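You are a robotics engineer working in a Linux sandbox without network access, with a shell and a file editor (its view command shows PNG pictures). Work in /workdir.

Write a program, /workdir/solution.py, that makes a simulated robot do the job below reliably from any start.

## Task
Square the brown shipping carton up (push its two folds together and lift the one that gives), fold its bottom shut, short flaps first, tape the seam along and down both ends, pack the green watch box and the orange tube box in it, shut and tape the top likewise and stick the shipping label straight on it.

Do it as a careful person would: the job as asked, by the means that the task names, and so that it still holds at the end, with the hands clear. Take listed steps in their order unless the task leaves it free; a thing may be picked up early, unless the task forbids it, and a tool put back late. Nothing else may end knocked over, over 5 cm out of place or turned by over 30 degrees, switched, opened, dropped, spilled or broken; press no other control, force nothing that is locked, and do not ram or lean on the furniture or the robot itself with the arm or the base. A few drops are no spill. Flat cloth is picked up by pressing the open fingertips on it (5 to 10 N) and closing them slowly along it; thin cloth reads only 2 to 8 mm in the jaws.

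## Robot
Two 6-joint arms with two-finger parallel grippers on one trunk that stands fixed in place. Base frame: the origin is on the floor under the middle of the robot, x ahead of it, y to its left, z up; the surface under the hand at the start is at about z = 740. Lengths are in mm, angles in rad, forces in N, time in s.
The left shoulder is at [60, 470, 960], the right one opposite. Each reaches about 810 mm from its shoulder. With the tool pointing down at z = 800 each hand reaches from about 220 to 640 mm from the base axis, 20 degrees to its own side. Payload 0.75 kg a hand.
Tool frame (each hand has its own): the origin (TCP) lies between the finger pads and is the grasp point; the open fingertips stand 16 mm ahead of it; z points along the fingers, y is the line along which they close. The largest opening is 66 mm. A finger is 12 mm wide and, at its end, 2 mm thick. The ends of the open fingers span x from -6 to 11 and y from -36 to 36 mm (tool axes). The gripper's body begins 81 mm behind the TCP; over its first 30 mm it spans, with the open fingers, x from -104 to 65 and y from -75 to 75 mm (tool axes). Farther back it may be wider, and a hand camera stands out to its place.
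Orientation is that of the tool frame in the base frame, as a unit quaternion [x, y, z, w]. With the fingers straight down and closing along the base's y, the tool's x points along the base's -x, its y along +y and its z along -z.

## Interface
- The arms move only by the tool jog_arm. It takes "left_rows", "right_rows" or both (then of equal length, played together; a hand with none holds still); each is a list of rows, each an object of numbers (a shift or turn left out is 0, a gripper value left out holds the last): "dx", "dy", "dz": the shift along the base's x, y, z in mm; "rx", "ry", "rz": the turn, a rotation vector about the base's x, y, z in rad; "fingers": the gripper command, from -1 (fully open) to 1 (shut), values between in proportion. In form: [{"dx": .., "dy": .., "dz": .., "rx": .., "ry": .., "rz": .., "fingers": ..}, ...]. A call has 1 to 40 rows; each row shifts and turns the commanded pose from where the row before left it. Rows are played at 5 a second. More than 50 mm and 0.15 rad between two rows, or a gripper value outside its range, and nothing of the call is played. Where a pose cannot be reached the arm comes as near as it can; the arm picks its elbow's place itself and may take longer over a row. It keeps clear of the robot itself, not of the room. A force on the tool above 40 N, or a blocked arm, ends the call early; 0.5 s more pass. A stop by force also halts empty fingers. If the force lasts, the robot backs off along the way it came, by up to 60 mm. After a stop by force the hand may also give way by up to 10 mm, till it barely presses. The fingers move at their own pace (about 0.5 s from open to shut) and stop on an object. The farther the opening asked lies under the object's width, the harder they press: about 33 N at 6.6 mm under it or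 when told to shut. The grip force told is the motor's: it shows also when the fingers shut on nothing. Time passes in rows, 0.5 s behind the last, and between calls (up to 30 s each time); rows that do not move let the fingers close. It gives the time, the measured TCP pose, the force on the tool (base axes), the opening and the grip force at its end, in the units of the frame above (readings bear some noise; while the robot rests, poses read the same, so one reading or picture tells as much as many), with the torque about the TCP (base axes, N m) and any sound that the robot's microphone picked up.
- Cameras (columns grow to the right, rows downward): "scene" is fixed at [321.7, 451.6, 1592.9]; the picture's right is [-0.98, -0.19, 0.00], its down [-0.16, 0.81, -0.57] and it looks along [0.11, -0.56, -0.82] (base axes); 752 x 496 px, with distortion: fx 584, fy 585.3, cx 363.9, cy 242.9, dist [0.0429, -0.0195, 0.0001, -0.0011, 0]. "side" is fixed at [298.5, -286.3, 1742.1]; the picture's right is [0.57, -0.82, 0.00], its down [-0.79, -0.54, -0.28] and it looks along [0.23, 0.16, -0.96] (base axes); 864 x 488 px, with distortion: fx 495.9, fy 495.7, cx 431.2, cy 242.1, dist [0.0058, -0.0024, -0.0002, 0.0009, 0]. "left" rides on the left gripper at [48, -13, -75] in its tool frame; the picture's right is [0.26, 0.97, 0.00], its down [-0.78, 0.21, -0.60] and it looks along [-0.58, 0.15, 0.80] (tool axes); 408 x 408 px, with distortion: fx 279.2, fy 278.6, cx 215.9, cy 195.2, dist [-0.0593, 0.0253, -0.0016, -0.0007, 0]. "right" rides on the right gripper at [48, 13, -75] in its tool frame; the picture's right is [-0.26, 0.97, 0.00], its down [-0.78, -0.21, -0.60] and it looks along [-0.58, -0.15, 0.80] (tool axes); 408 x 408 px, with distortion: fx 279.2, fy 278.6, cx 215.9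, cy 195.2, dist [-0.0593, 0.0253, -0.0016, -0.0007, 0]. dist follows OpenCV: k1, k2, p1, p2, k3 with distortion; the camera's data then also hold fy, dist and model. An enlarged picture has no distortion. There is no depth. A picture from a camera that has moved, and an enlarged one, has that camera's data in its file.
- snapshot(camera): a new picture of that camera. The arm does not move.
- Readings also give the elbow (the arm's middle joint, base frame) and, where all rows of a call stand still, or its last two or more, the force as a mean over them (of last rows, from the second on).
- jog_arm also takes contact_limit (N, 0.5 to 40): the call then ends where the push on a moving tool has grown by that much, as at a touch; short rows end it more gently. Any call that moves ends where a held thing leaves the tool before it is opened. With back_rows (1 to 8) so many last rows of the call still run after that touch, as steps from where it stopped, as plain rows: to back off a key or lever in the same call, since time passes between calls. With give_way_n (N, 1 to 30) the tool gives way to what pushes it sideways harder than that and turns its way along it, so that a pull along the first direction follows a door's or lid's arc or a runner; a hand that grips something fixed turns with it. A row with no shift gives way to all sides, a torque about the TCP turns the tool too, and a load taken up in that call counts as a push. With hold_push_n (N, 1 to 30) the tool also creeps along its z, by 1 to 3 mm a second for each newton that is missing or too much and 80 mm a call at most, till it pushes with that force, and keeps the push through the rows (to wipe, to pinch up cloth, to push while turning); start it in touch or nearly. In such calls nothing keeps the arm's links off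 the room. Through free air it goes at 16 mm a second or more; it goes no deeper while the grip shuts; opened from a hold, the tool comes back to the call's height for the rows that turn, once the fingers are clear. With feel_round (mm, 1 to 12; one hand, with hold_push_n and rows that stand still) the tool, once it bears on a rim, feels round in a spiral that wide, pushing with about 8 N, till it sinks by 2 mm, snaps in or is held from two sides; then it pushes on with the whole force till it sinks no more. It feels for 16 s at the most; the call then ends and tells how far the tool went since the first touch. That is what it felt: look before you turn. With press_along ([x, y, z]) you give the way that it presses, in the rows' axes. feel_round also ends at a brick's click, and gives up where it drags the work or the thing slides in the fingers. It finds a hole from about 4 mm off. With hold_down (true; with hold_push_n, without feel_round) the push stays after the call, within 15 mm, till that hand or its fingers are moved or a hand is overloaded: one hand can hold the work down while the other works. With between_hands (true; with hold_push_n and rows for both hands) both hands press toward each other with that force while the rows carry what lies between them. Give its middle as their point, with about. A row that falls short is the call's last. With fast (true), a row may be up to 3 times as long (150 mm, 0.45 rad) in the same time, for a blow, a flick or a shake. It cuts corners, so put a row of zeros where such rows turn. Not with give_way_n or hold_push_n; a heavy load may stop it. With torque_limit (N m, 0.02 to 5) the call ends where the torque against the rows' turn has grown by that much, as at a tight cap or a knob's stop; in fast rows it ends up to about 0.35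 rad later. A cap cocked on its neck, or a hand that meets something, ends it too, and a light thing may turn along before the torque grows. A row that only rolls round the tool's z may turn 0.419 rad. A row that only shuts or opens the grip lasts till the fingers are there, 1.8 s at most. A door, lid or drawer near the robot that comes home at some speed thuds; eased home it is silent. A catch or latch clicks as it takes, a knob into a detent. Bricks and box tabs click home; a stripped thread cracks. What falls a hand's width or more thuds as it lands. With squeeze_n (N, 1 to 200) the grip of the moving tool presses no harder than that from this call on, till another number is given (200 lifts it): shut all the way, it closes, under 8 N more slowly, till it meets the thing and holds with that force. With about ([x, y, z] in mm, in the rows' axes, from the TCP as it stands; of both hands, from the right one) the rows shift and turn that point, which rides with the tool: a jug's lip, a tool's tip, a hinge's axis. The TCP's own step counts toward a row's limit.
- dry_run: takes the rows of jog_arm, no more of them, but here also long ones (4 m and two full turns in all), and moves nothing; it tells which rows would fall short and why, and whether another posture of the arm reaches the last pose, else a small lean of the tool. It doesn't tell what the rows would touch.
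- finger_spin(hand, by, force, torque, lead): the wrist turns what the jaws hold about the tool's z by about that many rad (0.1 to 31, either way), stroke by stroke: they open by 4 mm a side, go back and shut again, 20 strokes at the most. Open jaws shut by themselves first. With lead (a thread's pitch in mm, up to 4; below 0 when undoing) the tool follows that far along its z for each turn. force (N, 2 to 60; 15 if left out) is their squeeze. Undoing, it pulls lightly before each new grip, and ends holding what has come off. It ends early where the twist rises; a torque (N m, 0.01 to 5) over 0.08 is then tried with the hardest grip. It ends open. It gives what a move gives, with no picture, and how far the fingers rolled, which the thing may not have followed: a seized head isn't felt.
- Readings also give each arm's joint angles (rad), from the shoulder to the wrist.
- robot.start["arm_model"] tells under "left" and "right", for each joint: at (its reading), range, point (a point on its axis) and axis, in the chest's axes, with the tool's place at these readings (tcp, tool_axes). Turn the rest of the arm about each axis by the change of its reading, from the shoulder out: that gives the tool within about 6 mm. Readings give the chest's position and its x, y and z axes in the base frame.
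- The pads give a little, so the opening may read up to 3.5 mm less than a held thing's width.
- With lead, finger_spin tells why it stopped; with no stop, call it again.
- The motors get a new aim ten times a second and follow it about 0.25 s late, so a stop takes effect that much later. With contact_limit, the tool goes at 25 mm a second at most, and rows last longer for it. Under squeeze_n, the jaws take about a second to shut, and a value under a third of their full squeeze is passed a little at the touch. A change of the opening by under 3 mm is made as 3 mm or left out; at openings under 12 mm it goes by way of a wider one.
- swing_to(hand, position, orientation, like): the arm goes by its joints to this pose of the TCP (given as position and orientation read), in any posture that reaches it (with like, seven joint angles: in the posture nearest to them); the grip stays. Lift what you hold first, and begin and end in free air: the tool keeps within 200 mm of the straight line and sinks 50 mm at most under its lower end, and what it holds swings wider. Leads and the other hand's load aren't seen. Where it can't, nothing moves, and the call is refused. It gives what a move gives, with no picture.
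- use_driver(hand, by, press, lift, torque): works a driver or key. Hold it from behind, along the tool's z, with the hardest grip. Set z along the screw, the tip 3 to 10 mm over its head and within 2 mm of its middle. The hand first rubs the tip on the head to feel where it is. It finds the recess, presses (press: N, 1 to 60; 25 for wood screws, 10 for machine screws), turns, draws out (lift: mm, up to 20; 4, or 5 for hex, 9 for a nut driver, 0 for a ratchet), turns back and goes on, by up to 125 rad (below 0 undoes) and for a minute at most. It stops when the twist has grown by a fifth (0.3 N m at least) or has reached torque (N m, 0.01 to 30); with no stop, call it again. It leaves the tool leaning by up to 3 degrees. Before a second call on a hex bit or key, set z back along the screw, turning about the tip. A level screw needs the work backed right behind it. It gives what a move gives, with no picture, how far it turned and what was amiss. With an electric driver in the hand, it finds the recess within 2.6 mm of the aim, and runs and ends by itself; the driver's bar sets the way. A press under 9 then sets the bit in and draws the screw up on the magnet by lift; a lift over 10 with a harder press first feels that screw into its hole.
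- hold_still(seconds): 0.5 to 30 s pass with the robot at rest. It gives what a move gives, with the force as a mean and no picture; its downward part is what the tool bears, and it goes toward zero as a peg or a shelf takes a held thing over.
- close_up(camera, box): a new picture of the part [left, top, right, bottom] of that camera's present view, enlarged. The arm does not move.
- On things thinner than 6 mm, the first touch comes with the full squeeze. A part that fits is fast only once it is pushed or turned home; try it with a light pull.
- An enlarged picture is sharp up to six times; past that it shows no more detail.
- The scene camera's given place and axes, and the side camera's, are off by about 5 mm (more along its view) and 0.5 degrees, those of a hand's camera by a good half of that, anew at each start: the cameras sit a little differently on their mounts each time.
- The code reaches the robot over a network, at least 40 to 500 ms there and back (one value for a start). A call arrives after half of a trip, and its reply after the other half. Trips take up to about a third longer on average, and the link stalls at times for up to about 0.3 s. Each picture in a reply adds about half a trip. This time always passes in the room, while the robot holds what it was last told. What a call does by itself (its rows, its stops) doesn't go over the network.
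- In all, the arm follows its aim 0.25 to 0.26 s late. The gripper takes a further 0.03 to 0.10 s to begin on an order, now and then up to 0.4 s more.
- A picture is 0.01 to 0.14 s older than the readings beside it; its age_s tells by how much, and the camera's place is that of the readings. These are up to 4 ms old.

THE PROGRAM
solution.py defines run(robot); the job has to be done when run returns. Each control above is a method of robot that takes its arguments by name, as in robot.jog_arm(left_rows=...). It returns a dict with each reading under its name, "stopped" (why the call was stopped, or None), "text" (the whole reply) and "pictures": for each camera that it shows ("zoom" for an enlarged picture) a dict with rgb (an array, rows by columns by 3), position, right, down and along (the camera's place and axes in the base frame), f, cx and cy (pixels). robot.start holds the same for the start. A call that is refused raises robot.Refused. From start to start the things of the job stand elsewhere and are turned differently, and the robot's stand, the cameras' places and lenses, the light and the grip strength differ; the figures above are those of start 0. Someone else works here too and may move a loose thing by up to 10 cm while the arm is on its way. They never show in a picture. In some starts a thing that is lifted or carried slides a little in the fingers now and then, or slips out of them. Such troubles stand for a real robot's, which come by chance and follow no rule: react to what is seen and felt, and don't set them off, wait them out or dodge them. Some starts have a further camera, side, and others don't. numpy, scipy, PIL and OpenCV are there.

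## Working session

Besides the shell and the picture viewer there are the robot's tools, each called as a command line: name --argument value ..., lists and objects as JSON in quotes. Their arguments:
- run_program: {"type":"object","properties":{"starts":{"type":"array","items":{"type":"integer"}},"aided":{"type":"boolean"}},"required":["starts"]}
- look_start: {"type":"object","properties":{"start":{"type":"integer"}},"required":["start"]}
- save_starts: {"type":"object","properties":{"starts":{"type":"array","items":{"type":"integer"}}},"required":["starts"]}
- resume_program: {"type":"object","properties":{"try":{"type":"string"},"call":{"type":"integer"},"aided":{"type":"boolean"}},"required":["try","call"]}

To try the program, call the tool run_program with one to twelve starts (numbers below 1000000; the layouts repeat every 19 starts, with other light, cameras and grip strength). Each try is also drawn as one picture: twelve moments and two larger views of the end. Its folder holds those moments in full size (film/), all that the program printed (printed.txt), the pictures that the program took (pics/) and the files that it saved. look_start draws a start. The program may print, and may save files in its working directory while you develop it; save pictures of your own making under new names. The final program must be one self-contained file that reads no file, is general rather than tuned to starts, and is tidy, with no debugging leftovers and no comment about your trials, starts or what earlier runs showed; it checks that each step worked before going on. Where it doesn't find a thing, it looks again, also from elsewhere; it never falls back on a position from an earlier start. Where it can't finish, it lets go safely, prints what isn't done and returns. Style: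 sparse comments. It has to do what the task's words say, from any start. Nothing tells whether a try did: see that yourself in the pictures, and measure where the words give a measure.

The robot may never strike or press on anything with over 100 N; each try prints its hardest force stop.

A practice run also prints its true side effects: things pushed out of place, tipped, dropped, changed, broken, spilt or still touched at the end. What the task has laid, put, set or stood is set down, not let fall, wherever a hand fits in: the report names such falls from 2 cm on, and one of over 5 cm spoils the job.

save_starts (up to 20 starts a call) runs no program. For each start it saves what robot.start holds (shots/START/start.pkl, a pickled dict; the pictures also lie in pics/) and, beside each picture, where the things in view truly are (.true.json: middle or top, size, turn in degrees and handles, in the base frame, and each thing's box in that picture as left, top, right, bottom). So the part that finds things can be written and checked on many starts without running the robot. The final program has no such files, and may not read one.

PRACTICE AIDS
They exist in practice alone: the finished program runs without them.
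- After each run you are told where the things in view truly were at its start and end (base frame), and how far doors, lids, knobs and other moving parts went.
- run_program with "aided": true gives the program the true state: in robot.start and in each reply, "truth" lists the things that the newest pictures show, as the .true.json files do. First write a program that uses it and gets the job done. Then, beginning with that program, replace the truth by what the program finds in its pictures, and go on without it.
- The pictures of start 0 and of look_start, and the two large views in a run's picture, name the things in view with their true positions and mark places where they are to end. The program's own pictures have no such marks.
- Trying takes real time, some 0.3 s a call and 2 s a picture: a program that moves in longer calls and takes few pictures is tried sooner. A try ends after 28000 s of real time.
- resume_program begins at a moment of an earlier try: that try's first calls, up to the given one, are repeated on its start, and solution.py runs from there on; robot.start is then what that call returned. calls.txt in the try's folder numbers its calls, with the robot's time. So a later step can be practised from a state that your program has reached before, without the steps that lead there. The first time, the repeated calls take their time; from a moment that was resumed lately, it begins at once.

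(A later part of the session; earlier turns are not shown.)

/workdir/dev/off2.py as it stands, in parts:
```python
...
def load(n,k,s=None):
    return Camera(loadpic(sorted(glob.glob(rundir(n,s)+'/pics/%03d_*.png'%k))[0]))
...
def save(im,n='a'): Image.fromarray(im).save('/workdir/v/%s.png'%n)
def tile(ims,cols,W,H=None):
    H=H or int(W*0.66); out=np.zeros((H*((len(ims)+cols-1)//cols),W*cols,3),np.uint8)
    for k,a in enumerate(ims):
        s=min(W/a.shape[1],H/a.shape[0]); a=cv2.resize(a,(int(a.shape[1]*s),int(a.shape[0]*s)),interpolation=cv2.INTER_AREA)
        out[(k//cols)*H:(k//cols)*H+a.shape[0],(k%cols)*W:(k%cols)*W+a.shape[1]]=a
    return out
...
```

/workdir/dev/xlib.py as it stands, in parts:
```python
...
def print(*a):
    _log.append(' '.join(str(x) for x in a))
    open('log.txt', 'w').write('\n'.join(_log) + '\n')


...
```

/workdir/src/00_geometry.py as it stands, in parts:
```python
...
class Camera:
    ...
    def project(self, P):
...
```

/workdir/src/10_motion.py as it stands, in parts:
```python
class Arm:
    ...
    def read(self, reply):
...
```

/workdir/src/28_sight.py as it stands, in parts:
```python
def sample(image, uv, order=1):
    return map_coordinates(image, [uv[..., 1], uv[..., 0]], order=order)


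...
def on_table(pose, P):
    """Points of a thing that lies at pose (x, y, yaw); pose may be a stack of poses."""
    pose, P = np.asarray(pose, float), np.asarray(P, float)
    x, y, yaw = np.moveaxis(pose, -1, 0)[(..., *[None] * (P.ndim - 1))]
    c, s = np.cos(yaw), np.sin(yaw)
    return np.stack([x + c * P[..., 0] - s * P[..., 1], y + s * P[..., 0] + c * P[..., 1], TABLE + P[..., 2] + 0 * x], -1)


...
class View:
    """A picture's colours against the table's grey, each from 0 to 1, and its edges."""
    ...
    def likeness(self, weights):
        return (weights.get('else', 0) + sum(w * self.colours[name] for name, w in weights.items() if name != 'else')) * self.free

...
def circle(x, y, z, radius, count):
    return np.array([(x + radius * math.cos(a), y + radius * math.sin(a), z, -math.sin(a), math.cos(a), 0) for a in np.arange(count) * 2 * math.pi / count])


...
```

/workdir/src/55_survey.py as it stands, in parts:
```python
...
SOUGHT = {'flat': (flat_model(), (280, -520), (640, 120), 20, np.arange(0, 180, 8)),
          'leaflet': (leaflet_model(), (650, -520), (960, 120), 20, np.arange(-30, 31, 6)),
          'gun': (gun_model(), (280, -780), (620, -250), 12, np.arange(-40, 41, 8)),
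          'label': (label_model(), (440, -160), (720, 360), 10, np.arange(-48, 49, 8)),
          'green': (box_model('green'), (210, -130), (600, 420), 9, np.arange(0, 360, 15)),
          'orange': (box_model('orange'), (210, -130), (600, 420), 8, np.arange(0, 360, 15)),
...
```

run_program --starts '[2,4,7]' --aided true

```text
start 2: the program ran to its end; ended at 102 s after 66 calls; force stops 0; side effects: none; picture: runs/055_start2/film.png
truly, at the start (base frame, mm): brown shipping carton middle [452.0, -154.0, 742.0], turned -93.0 degrees; green watch box middle [367.0, 266.0, 770.0], turned 20.0 degrees; brown shipping carton inside top [405.0, -151.0, 818.0], turned -93.0 degrees; orange tube box middle [503.0, 209.0, 768.0], turned -124.0 degrees; shipping label middle [614.0, 163.0, 815.0], turned -96.0 degrees; brown shipping carton left bottom flap middle [366.0, -118.0, 748.0], turned to 0.0 degrees (shut 90.0, open 0.0); brown shipping carton front bottom flap middle [361.0, -148.0, 742.0], turned to 0.0 degrees (shut 90.0, open 0.0); brown shipping carton left wall middle [454.0, -124.0, 748.0], turned to 2.0 degrees (shut 90.0, open 0.0); brown shipping carton back bottom flap middle [352.0, -298.0, 751.0], turned to 0.0 degrees (shut 90.0, open 0.0); brown shipping carton back wall middle [443.0, -303.0, 751.0], turned to 178.0 degrees (shut 90.0, open 0.0); brown shipping carton right bottom flap middle [354.0, -328.0, 744.0], turned to -0.0 degrees (shut 90.0, open 0.0); brown shipping carton left top flap middle [541.0, -129.0, 748.0], turned to 0.0 degrees (shut 90.0, open 0.0); brown shipping carton front top flap middle [543.0, -159.0, 742.0], turned to 0.0 degrees (shut 90.0, open 0.0); brown shipping carton right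 wall middle [441.0, -333.0, 744.0], turned to 2.0 degrees (shut 90.0, open 0.0); order board middle [409.0, 217.0, 744.0], turned -99.0 degrees; brown shipping carton back top flap middle [534.0, -309.0, 751.0], turned to 0.0 degrees (shut 90.0, open 0.0)
truly, at the end (base frame, mm): brown shipping carton middle [452.0, -154.0, 742.0], turned -93.0 degrees; green watch box middle [367.0, 266.0, 770.0], turned 20.0 degrees; brown shipping carton inside top [405.0, -151.0, 818.0], turned -93.0 degrees; orange tube box middle [503.0, 209.0, 768.0], turned -124.0 degrees; shipping label middle [614.0, 163.0, 815.0], turned -96.0 degrees; brown shipping carton left bottom flap middle [366.0, -118.0, 748.0], turned to 0.0 degrees (shut 90.0, open 0.0); brown shipping carton front bottom flap middle [361.0, -148.0, 742.0], turned to 0.0 degrees (shut 90.0, open 0.0); order board middle [409.0, 217.0, 744.0], turned -99.0 degrees; brown shipping carton back bottom flap middle [352.0, -298.0, 751.0], turned to 0.0 degrees (shut 90.0, open 0.0); brown shipping carton left wall middle [454.0, -124.0, 748.0], turned to 2.0 degrees (shut 90.0, open 0.0); brown shipping carton right bottom flap middle [354.0, -328.0, 744.0], turned to -0.0 degrees (shut 90.0, open 0.0); brown shipping carton back wall middle [443.0, -303.0, 751.0], turned to 178.0 degrees (shut 90.0, open 0.0); brown shipping carton right wall middle [441.0, -333.0, 744.0], turned to 2.0 degrees (shut 90.0, open 0.0); brown shipping carton left top flap middle [541.0, -129.0, 748.0], turned to 0.0 degrees (shut 90.0, open 0.0); brown shipping carton front top flap middle [543.0, -159.0, 742.0], turned to 0.0 degrees (shut 90.0, open 0.0)
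truly, parts that move: brown shipping carton left bottom flap turns from 90 (shut) to 0 (open) degrees: 0 at the start, 0 to 0 on the way, 0 at the end; brown shipping carton front bottom flap turns from 90 (shut) to 0 (open) degrees: 0 at the start, 0 to 0 on the way, 0 at the end; brown shipping carton left wall turns from 90 (shut) to 0 (open) degrees: 2 at the start, 2 to 2 on the way, 2 at the end; brown shipping carton back bottom flap turns from 90 (shut) to 0 (open) degrees: 0 at the start, 0 to 0 on the way, 0 at the end; brown shipping carton back wall turns from 90 (shut) to 0 (open) degrees: 178 at the start, 178 to 178 on the way, 178 at the end; brown shipping carton right bottom flap turns from 90 (shut) to 0 (open) degrees: -0 at the start, -0 to -0 on the way, -0 at the end; brown shipping carton left top flap turns from 90 (shut) to 0 (open) degrees: 0 at the start, 0 to 0 on the way, 0 at the end; brown shipping carton front top flap turns from 90 (shut) to 0 (open) degrees: 0 at the start, 0 to 0 on the way, 0 at the end

start 4: the program ran to its end; ended at 98 s after 57 calls; force stops 0; side effects: none; picture: runs/055_start4/film.png
truly, at the start (base frame, mm): brown shipping carton middle [382.0, -276.0, 742.0], turned -83.0 degrees; green watch box middle [401.0, -6.0, 770.0], turned -123.0 degrees; brown shipping carton inside top [335.0, -282.0, 818.0], turned -83.0 degrees; orange tube box middle [261.0, 107.0, 764.0], turned 10.0 degrees; shipping label middle [517.0, -24.0, 815.0], turned -107.0 degrees; brown shipping carton back wall middle [399.0, -425.0, 751.0], turned to 178.0 degrees (shut 90.0, open 0.0); brown shipping carton back bottom flap middle [309.0, -436.0, 751.0], turned to 0.0 degrees (shut 90.0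, open 0.0); brown shipping carton left wall middle [379.0, -246.0, 748.0], turned to 2.0 degrees (shut 90.0, open 0.0); brown shipping carton front bottom flap middle [291.0, -287.0, 742.0], turned to 0.0 degrees (shut 90.0, open 0.0); brown shipping carton right wall middle [403.0, -455.0, 744.0], turned to 2.0 degrees (shut 90.0, open 0.0); brown shipping carton left bottom flap middle [292.0, -257.0, 748.0], turned to 0.0 degrees (shut 90.0, open 0.0); brown shipping carton right bottom flap middle [316.0, -465.0, 744.0], turned to -0.0 degrees (shut 90.0, open 0.0); brown shipping carton back top flap middle [490.0, -415.0, 751.0], turned to 0.0 degrees (shut 90.0, open 0.0); brown shipping carton front top flap middle [473.0, -266.0, 742.0], turned to 0.0 degrees (shut 90.0, open 0.0); brown shipping carton left top flap middle [465.0, -236.0, 748.0], turned to 0.0 degrees (shut 90.0, open 0.0); brown shipping carton right top flap middle [490.0, -445.0, 744.0], turned to -0.0 degrees (shut 90.0, open 0.0)
truly, at the end (base frame, mm): brown shipping carton middle [382.0, -276.0, 742.0], turned -83.0 degrees; green watch box middle [401.0, -6.0, 770.0], turned -123.0 degrees; brown shipping carton inside top [335.0, -282.0, 818.0], turned -83.0 degrees; orange tube box middle [261.0, 107.0, 764.0], turned 10.0 degrees; shipping label middle [517.0, -24.0, 815.0], turned -107.0 degrees; brown shipping carton back top flap middle [490.0, -415.0, 751.0], turned to 0.0 degrees (shut 90.0, open 0.0); brown shipping carton right top flap middle [490.0, -445.0, 744.0], turned to -0.0 degrees (shut 90.0, open 0.0); brown shipping carton back wall middle [399.0, -425.0, 751.0], turned to 178.0 degrees (shut 90.0, open 0.0); brown shipping carton right wall middle [403.0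, -455.0, 744.0], turned to 2.0 degrees (shut 90.0, open 0.0); carton leaflet middle [738.0, -338.0, 873.0], turned -85.0 degrees; red tape gun middle [386.0, -651.0, 769.0], turned 12.0 degrees; brown shipping carton back bottom flap middle [309.0, -436.0, 751.0], turned to 0.0 degrees (shut 90.0, open 0.0); brown shipping carton right bottom flap middle [316.0, -465.0, 744.0], turned to -0.0 degrees (shut 90.0, open 0.0); brown shipping carton front top flap middle [473.0, -266.0, 742.0], turned to 0.0 degrees (shut 90.0, open 0.0); brown shipping carton left top flap middle [465.0, -236.0, 748.0], turned to 0.0 degrees (shut 90.0, open 0.0); brown shipping carton left wall middle [379.0, -246.0, 748.0], turned to 2.0 degrees (shut 90.0, open 0.0)
truly, parts that move: brown shipping carton back wall turns from 90 (shut) to 0 (open) degrees: 178 at the start, 178 to 178 on the way, 178 at the end; brown shipping carton back bottom flap turns from 90 (shut) to 0 (open) degrees: 0 at the start, 0 to 0 on the way, 0 at the end; brown shipping carton left wall turns from 90 (shut) to 0 (open) degrees: 2 at the start, 2 to 2 on the way, 2 at the end; brown shipping carton front bottom flap turns from 90 (shut) to 0 (open) degrees: 0 at the start, 0 to 0 on the way, 0 at the end; brown shipping carton right wall turns from 90 (shut) to 0 (open) degrees: 2 at the start, 2 to 2 on the way, 2 at the end; brown shipping carton left bottom flap turns from 90 (shut) to 0 (open) degrees: 0 at the start, 0 to 0 on the way, 0 at the end; brown shipping carton right bottom flap turns from 90 (shut) to 0 (open) degrees: -0 at the start, -0 to -0 on the way, -0 at the end; brown shipping carton back top flap turns from 90 (shut) to 0 (open) degrees: 0 at the start, 0 to 0 on the way,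 0 at the end

start 7: the program ran to its end; ended at 109 s after 53 calls; force stops 0; side effects: none; picture: runs/055_start7/film.png
truly, at the start (base frame, mm): brown shipping carton middle [421.0, -81.0, 742.0], turned -68.0 degrees; green watch box middle [308.0, 314.0, 770.0], turned 12.0 degrees; brown shipping carton inside top [377.0, -99.0, 818.0], turned -68.0 degrees; orange tube box middle [452.0, 242.0, 768.0], turned 82.0 degrees; shipping label middle [563.0, 163.0, 815.0], turned -91.0 degrees; brown shipping carton left bottom flap middle [328.0, -86.0, 748.0], turned to 0.0 degrees (shut 90.0, open 0.0); order board middle [357.0, 230.0, 744.0], turned -97.0 degrees; brown shipping carton front bottom flap middle [336.0, -115.0, 742.0], turned to 0.0 degrees (shut 90.0, open 0.0); brown shipping carton left wall middle [409.0, -53.0, 748.0], turned to 2.0 degrees (shut 90.0, open 0.0); brown shipping carton left top flap middle [491.0, -21.0, 748.0], turned to 0.0 degrees (shut 90.0, open 0.0); brown shipping carton back bottom flap middle [391.0, -254.0, 751.0], turned to 0.0 degrees (shut 90.0, open 0.0); brown shipping carton front top flap middle [505.0, -47.0, 742.0], turned to 0.0 degrees (shut 90.0, open 0.0); brown shipping carton back wall middle [476.0, -221.0, 751.0], turned to 178.0 degrees (shut 90.0, open 0.0); brown shipping carton right bottom flap middle [406.0, -281.0, 744.0], turned to -0.0 degrees (shut 90.0, open 0.0); brown shipping carton right wall middle [487.0, -249.0, 744.0], turned to 2.0 degrees (shut 90.0, open 0.0); label feeder middle [589.0, 163.0, 777.0], turned -91.0 degrees
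truly, at the end (base frame, mm): brown shipping carton middle [421.0, -81.0, 742.0], turned -68.0 degrees; green watch box middle [308.0, 314.0, 770.0], turned 12.0 degrees; brown shipping carton inside top [377.0, -99.0, 818.0], turned -68.0 degrees; orange tube box middle [452.0, 242.0, 768.0], turned 82.0 degrees; shipping label middle [563.0, 163.0, 815.0], turned -91.0 degrees; red tape gun middle [435.0, -445.0, 769.0], turned 17.0 degrees; brown shipping carton back bottom flap middle [391.0, -254.0, 751.0], turned to 0.0 degrees (shut 90.0, open 0.0); brown shipping carton right bottom flap middle [406.0, -281.0, 744.0], turned to -0.0 degrees (shut 90.0, open 0.0); label feeder middle [589.0, 163.0, 777.0], turned -91.0 degrees; brown shipping carton right wall middle [487.0, -249.0, 744.0], turned to 2.0 degrees (shut 90.0, open 0.0); brown shipping carton back wall middle [476.0, -221.0, 751.0], turned to 178.0 degrees (shut 90.0, open 0.0); order board middle [357.0, 230.0, 744.0], turned -97.0 degrees; brown shipping carton front bottom flap middle [336.0, -115.0, 742.0], turned to 0.0 degrees (shut 90.0, open 0.0); brown shipping carton right top flap middle [569.0, -216.0, 744.0], turned to -0.0 degrees (shut 90.0, open 0.0); brown shipping carton left top flap middle [491.0, -21.0, 748.0], turned to 0.0 degrees (shut 90.0, open 0.0); brown shipping carton back top flap middle [561.0, -187.0, 751.0], turned to 0.0 degrees (shut 90.0, open 0.0)
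truly, parts that move: brown shipping carton left bottom flap turns from 90 (shut) to 0 (open) degrees: 0 at the start, 0 to 0 on the way, 0 at the end; brown shipping carton front bottom flap turns from 90 (shut) to 0 (open) degrees: 0 at the start, 0 to 0 on the way, 0 at the end; brown shipping carton left wall turns from 90 (shut) to 0 (open) degrees: 2 at the start, 2 to 2 on the way, 2 at the end; brown shipping carton left top flap turns from 90 (shut) to 0 (open) degrees: 0 at the start, 0 to 0 on the way, 0 at the end; brown shipping carton back bottom flap turns from 90 (shut) to 0 (open) degrees: 0 at the start, 0 to 0 on the way, 0 at the end; brown shipping carton front top flap turns from 90 (shut) to 0 (open) degrees: 0 at the start, 0 to 0 on the way, 0 at the end; brown shipping carton back wall turns from 90 (shut) to 0 (open) degrees: 178 at the start, 178 to 178 on the way, 178 at the end; brown shipping carton right bottom flap turns from 90 (shut) to 0 (open) degrees: -0 at the start, -0 to -0 on the way, -0 at the end
```

```bash
cd /workdir; dev/lg | cut -c1-200
```

```text
#### 055_start2
== 0 survey t=0 calls 0 cpu 0
  match leaflet [ 845 -133]    4 views 2 clear 0.34 shown 2.0 like 0.14 
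  match flat    [ 451 -232]  267 views 2 clear 0.60 shown 2.0 like 0.93 err [ 3 -3] -0
  match flat    [ 451 -232]  -93 views 2 clear 0.60 shown 2.0 like 0.93 err [ 3 -3] -0
  calib ['s', 's', 'l', 'l', 'l', 'l', 'l', 'l', 'r', 'r', 'r', 'r', 'r', 'r'] [0.4, 0.2, 0.4, 0.4, 0.4, 0.5, 0.5, 0.3, 0.3, 0.3, 0.4, 0.5, 0.4, 0.4]
  gauge [-2.08 -2.5 ] -0.39
  match gun     [ 482 -476]    2 views 4 clear 0.42 shown 3.3 like 0.43 err [ 0 10] 1
  match gun     [ 485 -484]    1 views 2 clear 0.60 shown 1.4 like 0.85 err [3 2] 0
  match label   [613 162]   -5 views 4 clear 0.63 shown 3.0 like 0.48 err [-2  2] 1
  match label   [613 161]   -5 views 4 clear 0.63 shown 3.0 like 0.63 err [-2  2] 1
  match green   [365 265]   20 views 4 clear 0.56 shown 2.7 like 0.62 err [-3  1] 0
  match orange  [ 307 -107]  270 views 4 clear 0.21 shown 1.9 like 0.13 err [-197 -313] 34
  match orange  [502 206]  235 views 4 clear 0.56 shown 3.0 like 0.18 err [-2  0] -0
  match orange  [502 206]  235 views 4 clear 0.57 shown 3.0 like 0.18 err [-2  0] -0
  match orange  [502 206]  235 views 4 clear 0.58 shown 2.8 like 0.19 err [-2 -1] -0
  match orange  [502 206]  235 views 4 clear 0.54 shown 3.0 like 0.13 err [-2  0] -0
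TROUBLE the orange is not to be seen
trouble    t=101 L [ 350  392 1048] [4 0 0] R [ 183 -101  999] [ 0 -1  0] op 65.9 lw=2 rw=2 [array([ 450.44, -156.53,  742.  ]), -93.39227143229203, 0]
#### 055_start4
== 0 survey t=0 calls 0 cpu 0
  match leaflet [ 735 -328]    5 views 2 clear 0.37 shown 1.5 like 0.10 
  match flat    [ 390 -347]  277 views 2 clear 0.51 shown 1.5 like 0.99 err [-1  3] -0
  match flat    [ 393 -349]  -84 views 2 clear 0.51 shown 1.5 like 0.98 err [2 1] -1
  calib ['s', 's', 'l', 'l', 'l', 'l', 'l', 'l', 'r', 'r', 'r', 'r', 'r', 'r'] [0.4, 0.3, 0.3, 0.3, 0.4, 0.4, 0.4, 0.4, 0.4, 0.4, 0.4, 0.7, 0.9, 0.4]
  gauge [1.91 1.2 ] -0.2
  match gun     [ 391 -645]   12 views 4 clear 0.63 shown 1.8 like 0.97 err [4 4] -0
  match label   [519 -21]  -16 views 4 clear 0.69 shown 1.6 like 0.58 err [-1  2] 1
  match green   [405  -4]  236 views 4 clear 0.59 shown 2.2 like 0.79 err [1 1] -0
  match orange  [262 116]   10 views 4 clear 0.42 shown 2.6 like -0.04 err [-2  7] 0
  match orange  [262 115]   10 views 3 clear 0.38 shown 2.6 like 0.03 err [-2  7] 0
  match orange  [262 116]   10 views 3 clear 0.33 shown 3.0 like 0.04 err [-2  7] 0
  match orange  [262 115]   10 views 3 clear 0.40 shown 2.6 like 0.16 err [-2  7] 0
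  match orange  [262 115]   10 views 3 clear 0.40 shown 2.9 like 0.05 err [-2  7] -0
TROUBLE the orange is not to be seen
trouble    t=97 L [ 339  327 1116] [-2  1 -3] R [ 516 -466 1105] [-1  0  0] op 65.9 lw=2 rw=2 [array([ 384.17, -274.76,  742.  ]), -83.19732295168538, 0]
#### 055_start7
== 0 survey t=0 calls 0 cpu 0
  match leaflet [ 691 -120]   27 views 2 clear 0.07 shown 2.0 like -0.02 
  match flat    [ 436 -140]  292 views 2 clear 0.41 shown 1.8 like 0.70 err [-13  11] -0
  match flat    [ 435 -140]  -68 views 2 clear 0.43 shown 1.7 like 0.72 err [-14  11] -0
  calib ['s', 's', 'l', 'l', 'l', 'l', 'l', 'l', 'r', 'r', 'r', 'r', 'r', 'r'] [0.3, 0.4, 0.3, 0.4, 0.4, 0.3, 0.4, 0.3, 0.4, 0.2, 0.3, 0.2, 0.3, 0.2]
  gauge [-2.05  0.17] -0.2
  match gun     [ 436 -442]   18 views 4 clear 0.61 shown 3.5 like 0.68 err [4 3] 1
  match label   [561 163]   -0 views 4 clear 0.70 shown 2.0 like 0.46 err [-1  1] 1
  match label   [561 163]    0 views 3 clear 0.70 shown 2.0 like 0.35 err [-1  1] 1
  match label   [561 163]    0 views 3 clear 0.70 shown 2.0 like 0.46 err [-1  1] 2
  match label   [562 164]   -1 views 2 clear 0.68 shown 1.9 like 0.20 err [0 1] 1
  match label   [562 164]   -1 views 2 clear 0.69 shown 2.0 like 0.31 err [0 1] 1
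TROUBLE the label is not to be seen
trouble    t=107 L [ 484  199 1092] [ 5 -1  0] R [ 359 -357 1060] [ 0 -2  0] op 66.0 lw=2 rw=2 [array([419.19, -80.74, 742.  ]), -68.1964293389515, 0]
```

```bash
cd /workdir; cat >> dev/off2.py <<'E'
def undump(path):
    d=pickle.load(open(path,'rb')); V=[]
    for v in d['views']:
        cam=Camera.__new__(Camera); cam.__dict__.update(v['cam']); cam.rgb=np.ascontiguousarray(cv2.imdecode(v['png'],1)[...,::-1])
        V.append(View(cam,np.unpackbits(v['free'])[:cam.rgb.shape[0]*cam.rgb.shape[1]].reshape(cam.rgb.shape[:2]),v['grey']))
    d['views']=V; return d
def dots(im,cam,P,col=(0,255,255),r=1):
    for u in cam.project(P): cv2.circle(im,(int(round(u[0]*4)),int(round(u[1]*4))),int(4*r),col,-1,cv2.LINE_AA,2)
def crop(im,cam,P,pad=15):
    u=cam.project(P); a=np.maximum(0,u.min(0)-pad).astype(int); b=(u.max(0)+pad).astype(int); c=im[a[1]:b[1],a[0]:b[0]]
    return c if c.size else im
E
cat > /tmp/a.py <<'E'
exec(open('/workdir/dev/off2.py').read())
np.set_printoptions(precision=2)
ims=[]
for f in ['055_start2/d*orange','055_start4/d*orange','055_start7/d*label','055_start2/d*leaflet','055_start4/d*leaflet','055_start2/d*green']:
    fs=sorted(glob.glob('/workdir/runs/'+f+'.pkl')); d=undump(fs[min(1,len(fs)-1)]); name=f.split('*')[1]; m=SOUGHT[name][0]
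    for v in d['views']:
        out=[]; im=v.cam.rgb.copy()
        for (P,w),col in zip(m.patches,((0,255,255),(255,0,255),(0,0,255))):
            uv=v.cam.project(on_table(d['pose'],P)); ok=sample(v.free,uv,0)>0; dots(im,v.cam,on_table(d['pose'],P),col,0.8)
            if ok.sum()>3: out.append('%s %.2f'%(np.array([np.median(sample(v.tones[...,k],uv[ok])) for k in range(3)]),sample(v.likeness(w),uv[ok]).mean()))
        print(f[4:],v.grey,*out); ims.append(crop(im,v.cam,on_table(d['pose'],m.edges[:,:3]),25))
save(tile([cv2.resize(i,None,fx=4,fy=4) for i in ims],7,280,250))
E
python3 /tmp/a.py
```

```text
start2/d*orange [0.06 0.01 5.17] [ 0.64  0.02 -0.13] -0.12 [0.13 0.01 0.09] 0.44 [ 0.03  0.   -0.17] 0.00
start2/d*orange [ 0.15 -0.01  5.24] [ 0.54  0.05 -0.12] -0.37 [0.11 0.02 0.13] 0.47 [ 0.01  0.01 -0.21] 0.00
start2/d*orange [-0.03 -0.    5.09] [0.31 0.05 0.19] -0.56 [0.05 0.01 0.41] 0.69 [0.   0.01 0.12] 0.00
start2/d*orange [ 0.15 -0.    5.03]
start4/d*orange [0.06 0.01 4.81] [ 0.05 -0.01  0.05] -0.55 [ 0.26 -0.02  0.27] 0.05 [-0.    0.   -0.16] 0.00
start4/d*orange [ 0.17 -0.01  4.86] [ 0.52  0.02 -0.15] -0.07 [ 0.19 -0.01  0.27] 0.59 [ 0.02 -0.01 -0.09] 0.00
start4/d*orange [0.13 0.   5.11] [ 0.41 -0.01  0.01] -0.41 [ 0.13  0.01 -0.01] 0.31 [ 0.31  0.05 -0.32] 0.00
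start7/d*label [0.15 0.02 4.97] [0.02 0.01 0.49] 0.90 [-0.   -0.02 -0.42] -0.55
start7/d*label [0.17 0.03 4.92]
start7/d*label [0.15 0.02 4.84] [ 0.05 -0.    0.51] 0.96 [-0.01 -0.01 -0.54] 0.11
start2/d*leaflet [0.06 0.01 5.17] [0.1  0.   0.16] 0.14 [ 0.01  0.01 -0.16] -0.00
start2/d*leaflet [ 0.15 -0.01  5.24] [0.08 0.02 0.17] 0.20 [ 0.    0.   -0.16] -0.06
start4/d*leaflet [0.06 0.01 4.81] [ 0.12 -0.    0.32] 0.43 [ 0.01  0.   -0.08] -0.17
start4/d*leaflet [ 0.17 -0.01  4.86] [ 0.12 -0.    0.07] -0.08 [ 0.01 -0.01 -0.08] -0.08
start2/d*green [0.06 0.01 5.17] [-0.01  0.22 -0.03] 0.23 [-0.    0.03  0.27] 0.68 [0.01 0.04 0.02] -0.00
start2/d*green [ 0.15 -0.01  5.24] [ 0.05  0.25 -0.16] 0.38 [-0.07  0.04  0.28] 0.68 [0.08 0.02 0.02] 0.00
start2/d*green [-0.03 -0.    5.09] [0.02 0.28 0.05] 0.33 [0.03 0.01 0.44] 0.69 [0.19 0.02 0.12] 0.00
start2/d*green [ 0.15 -0.    5.03]
```

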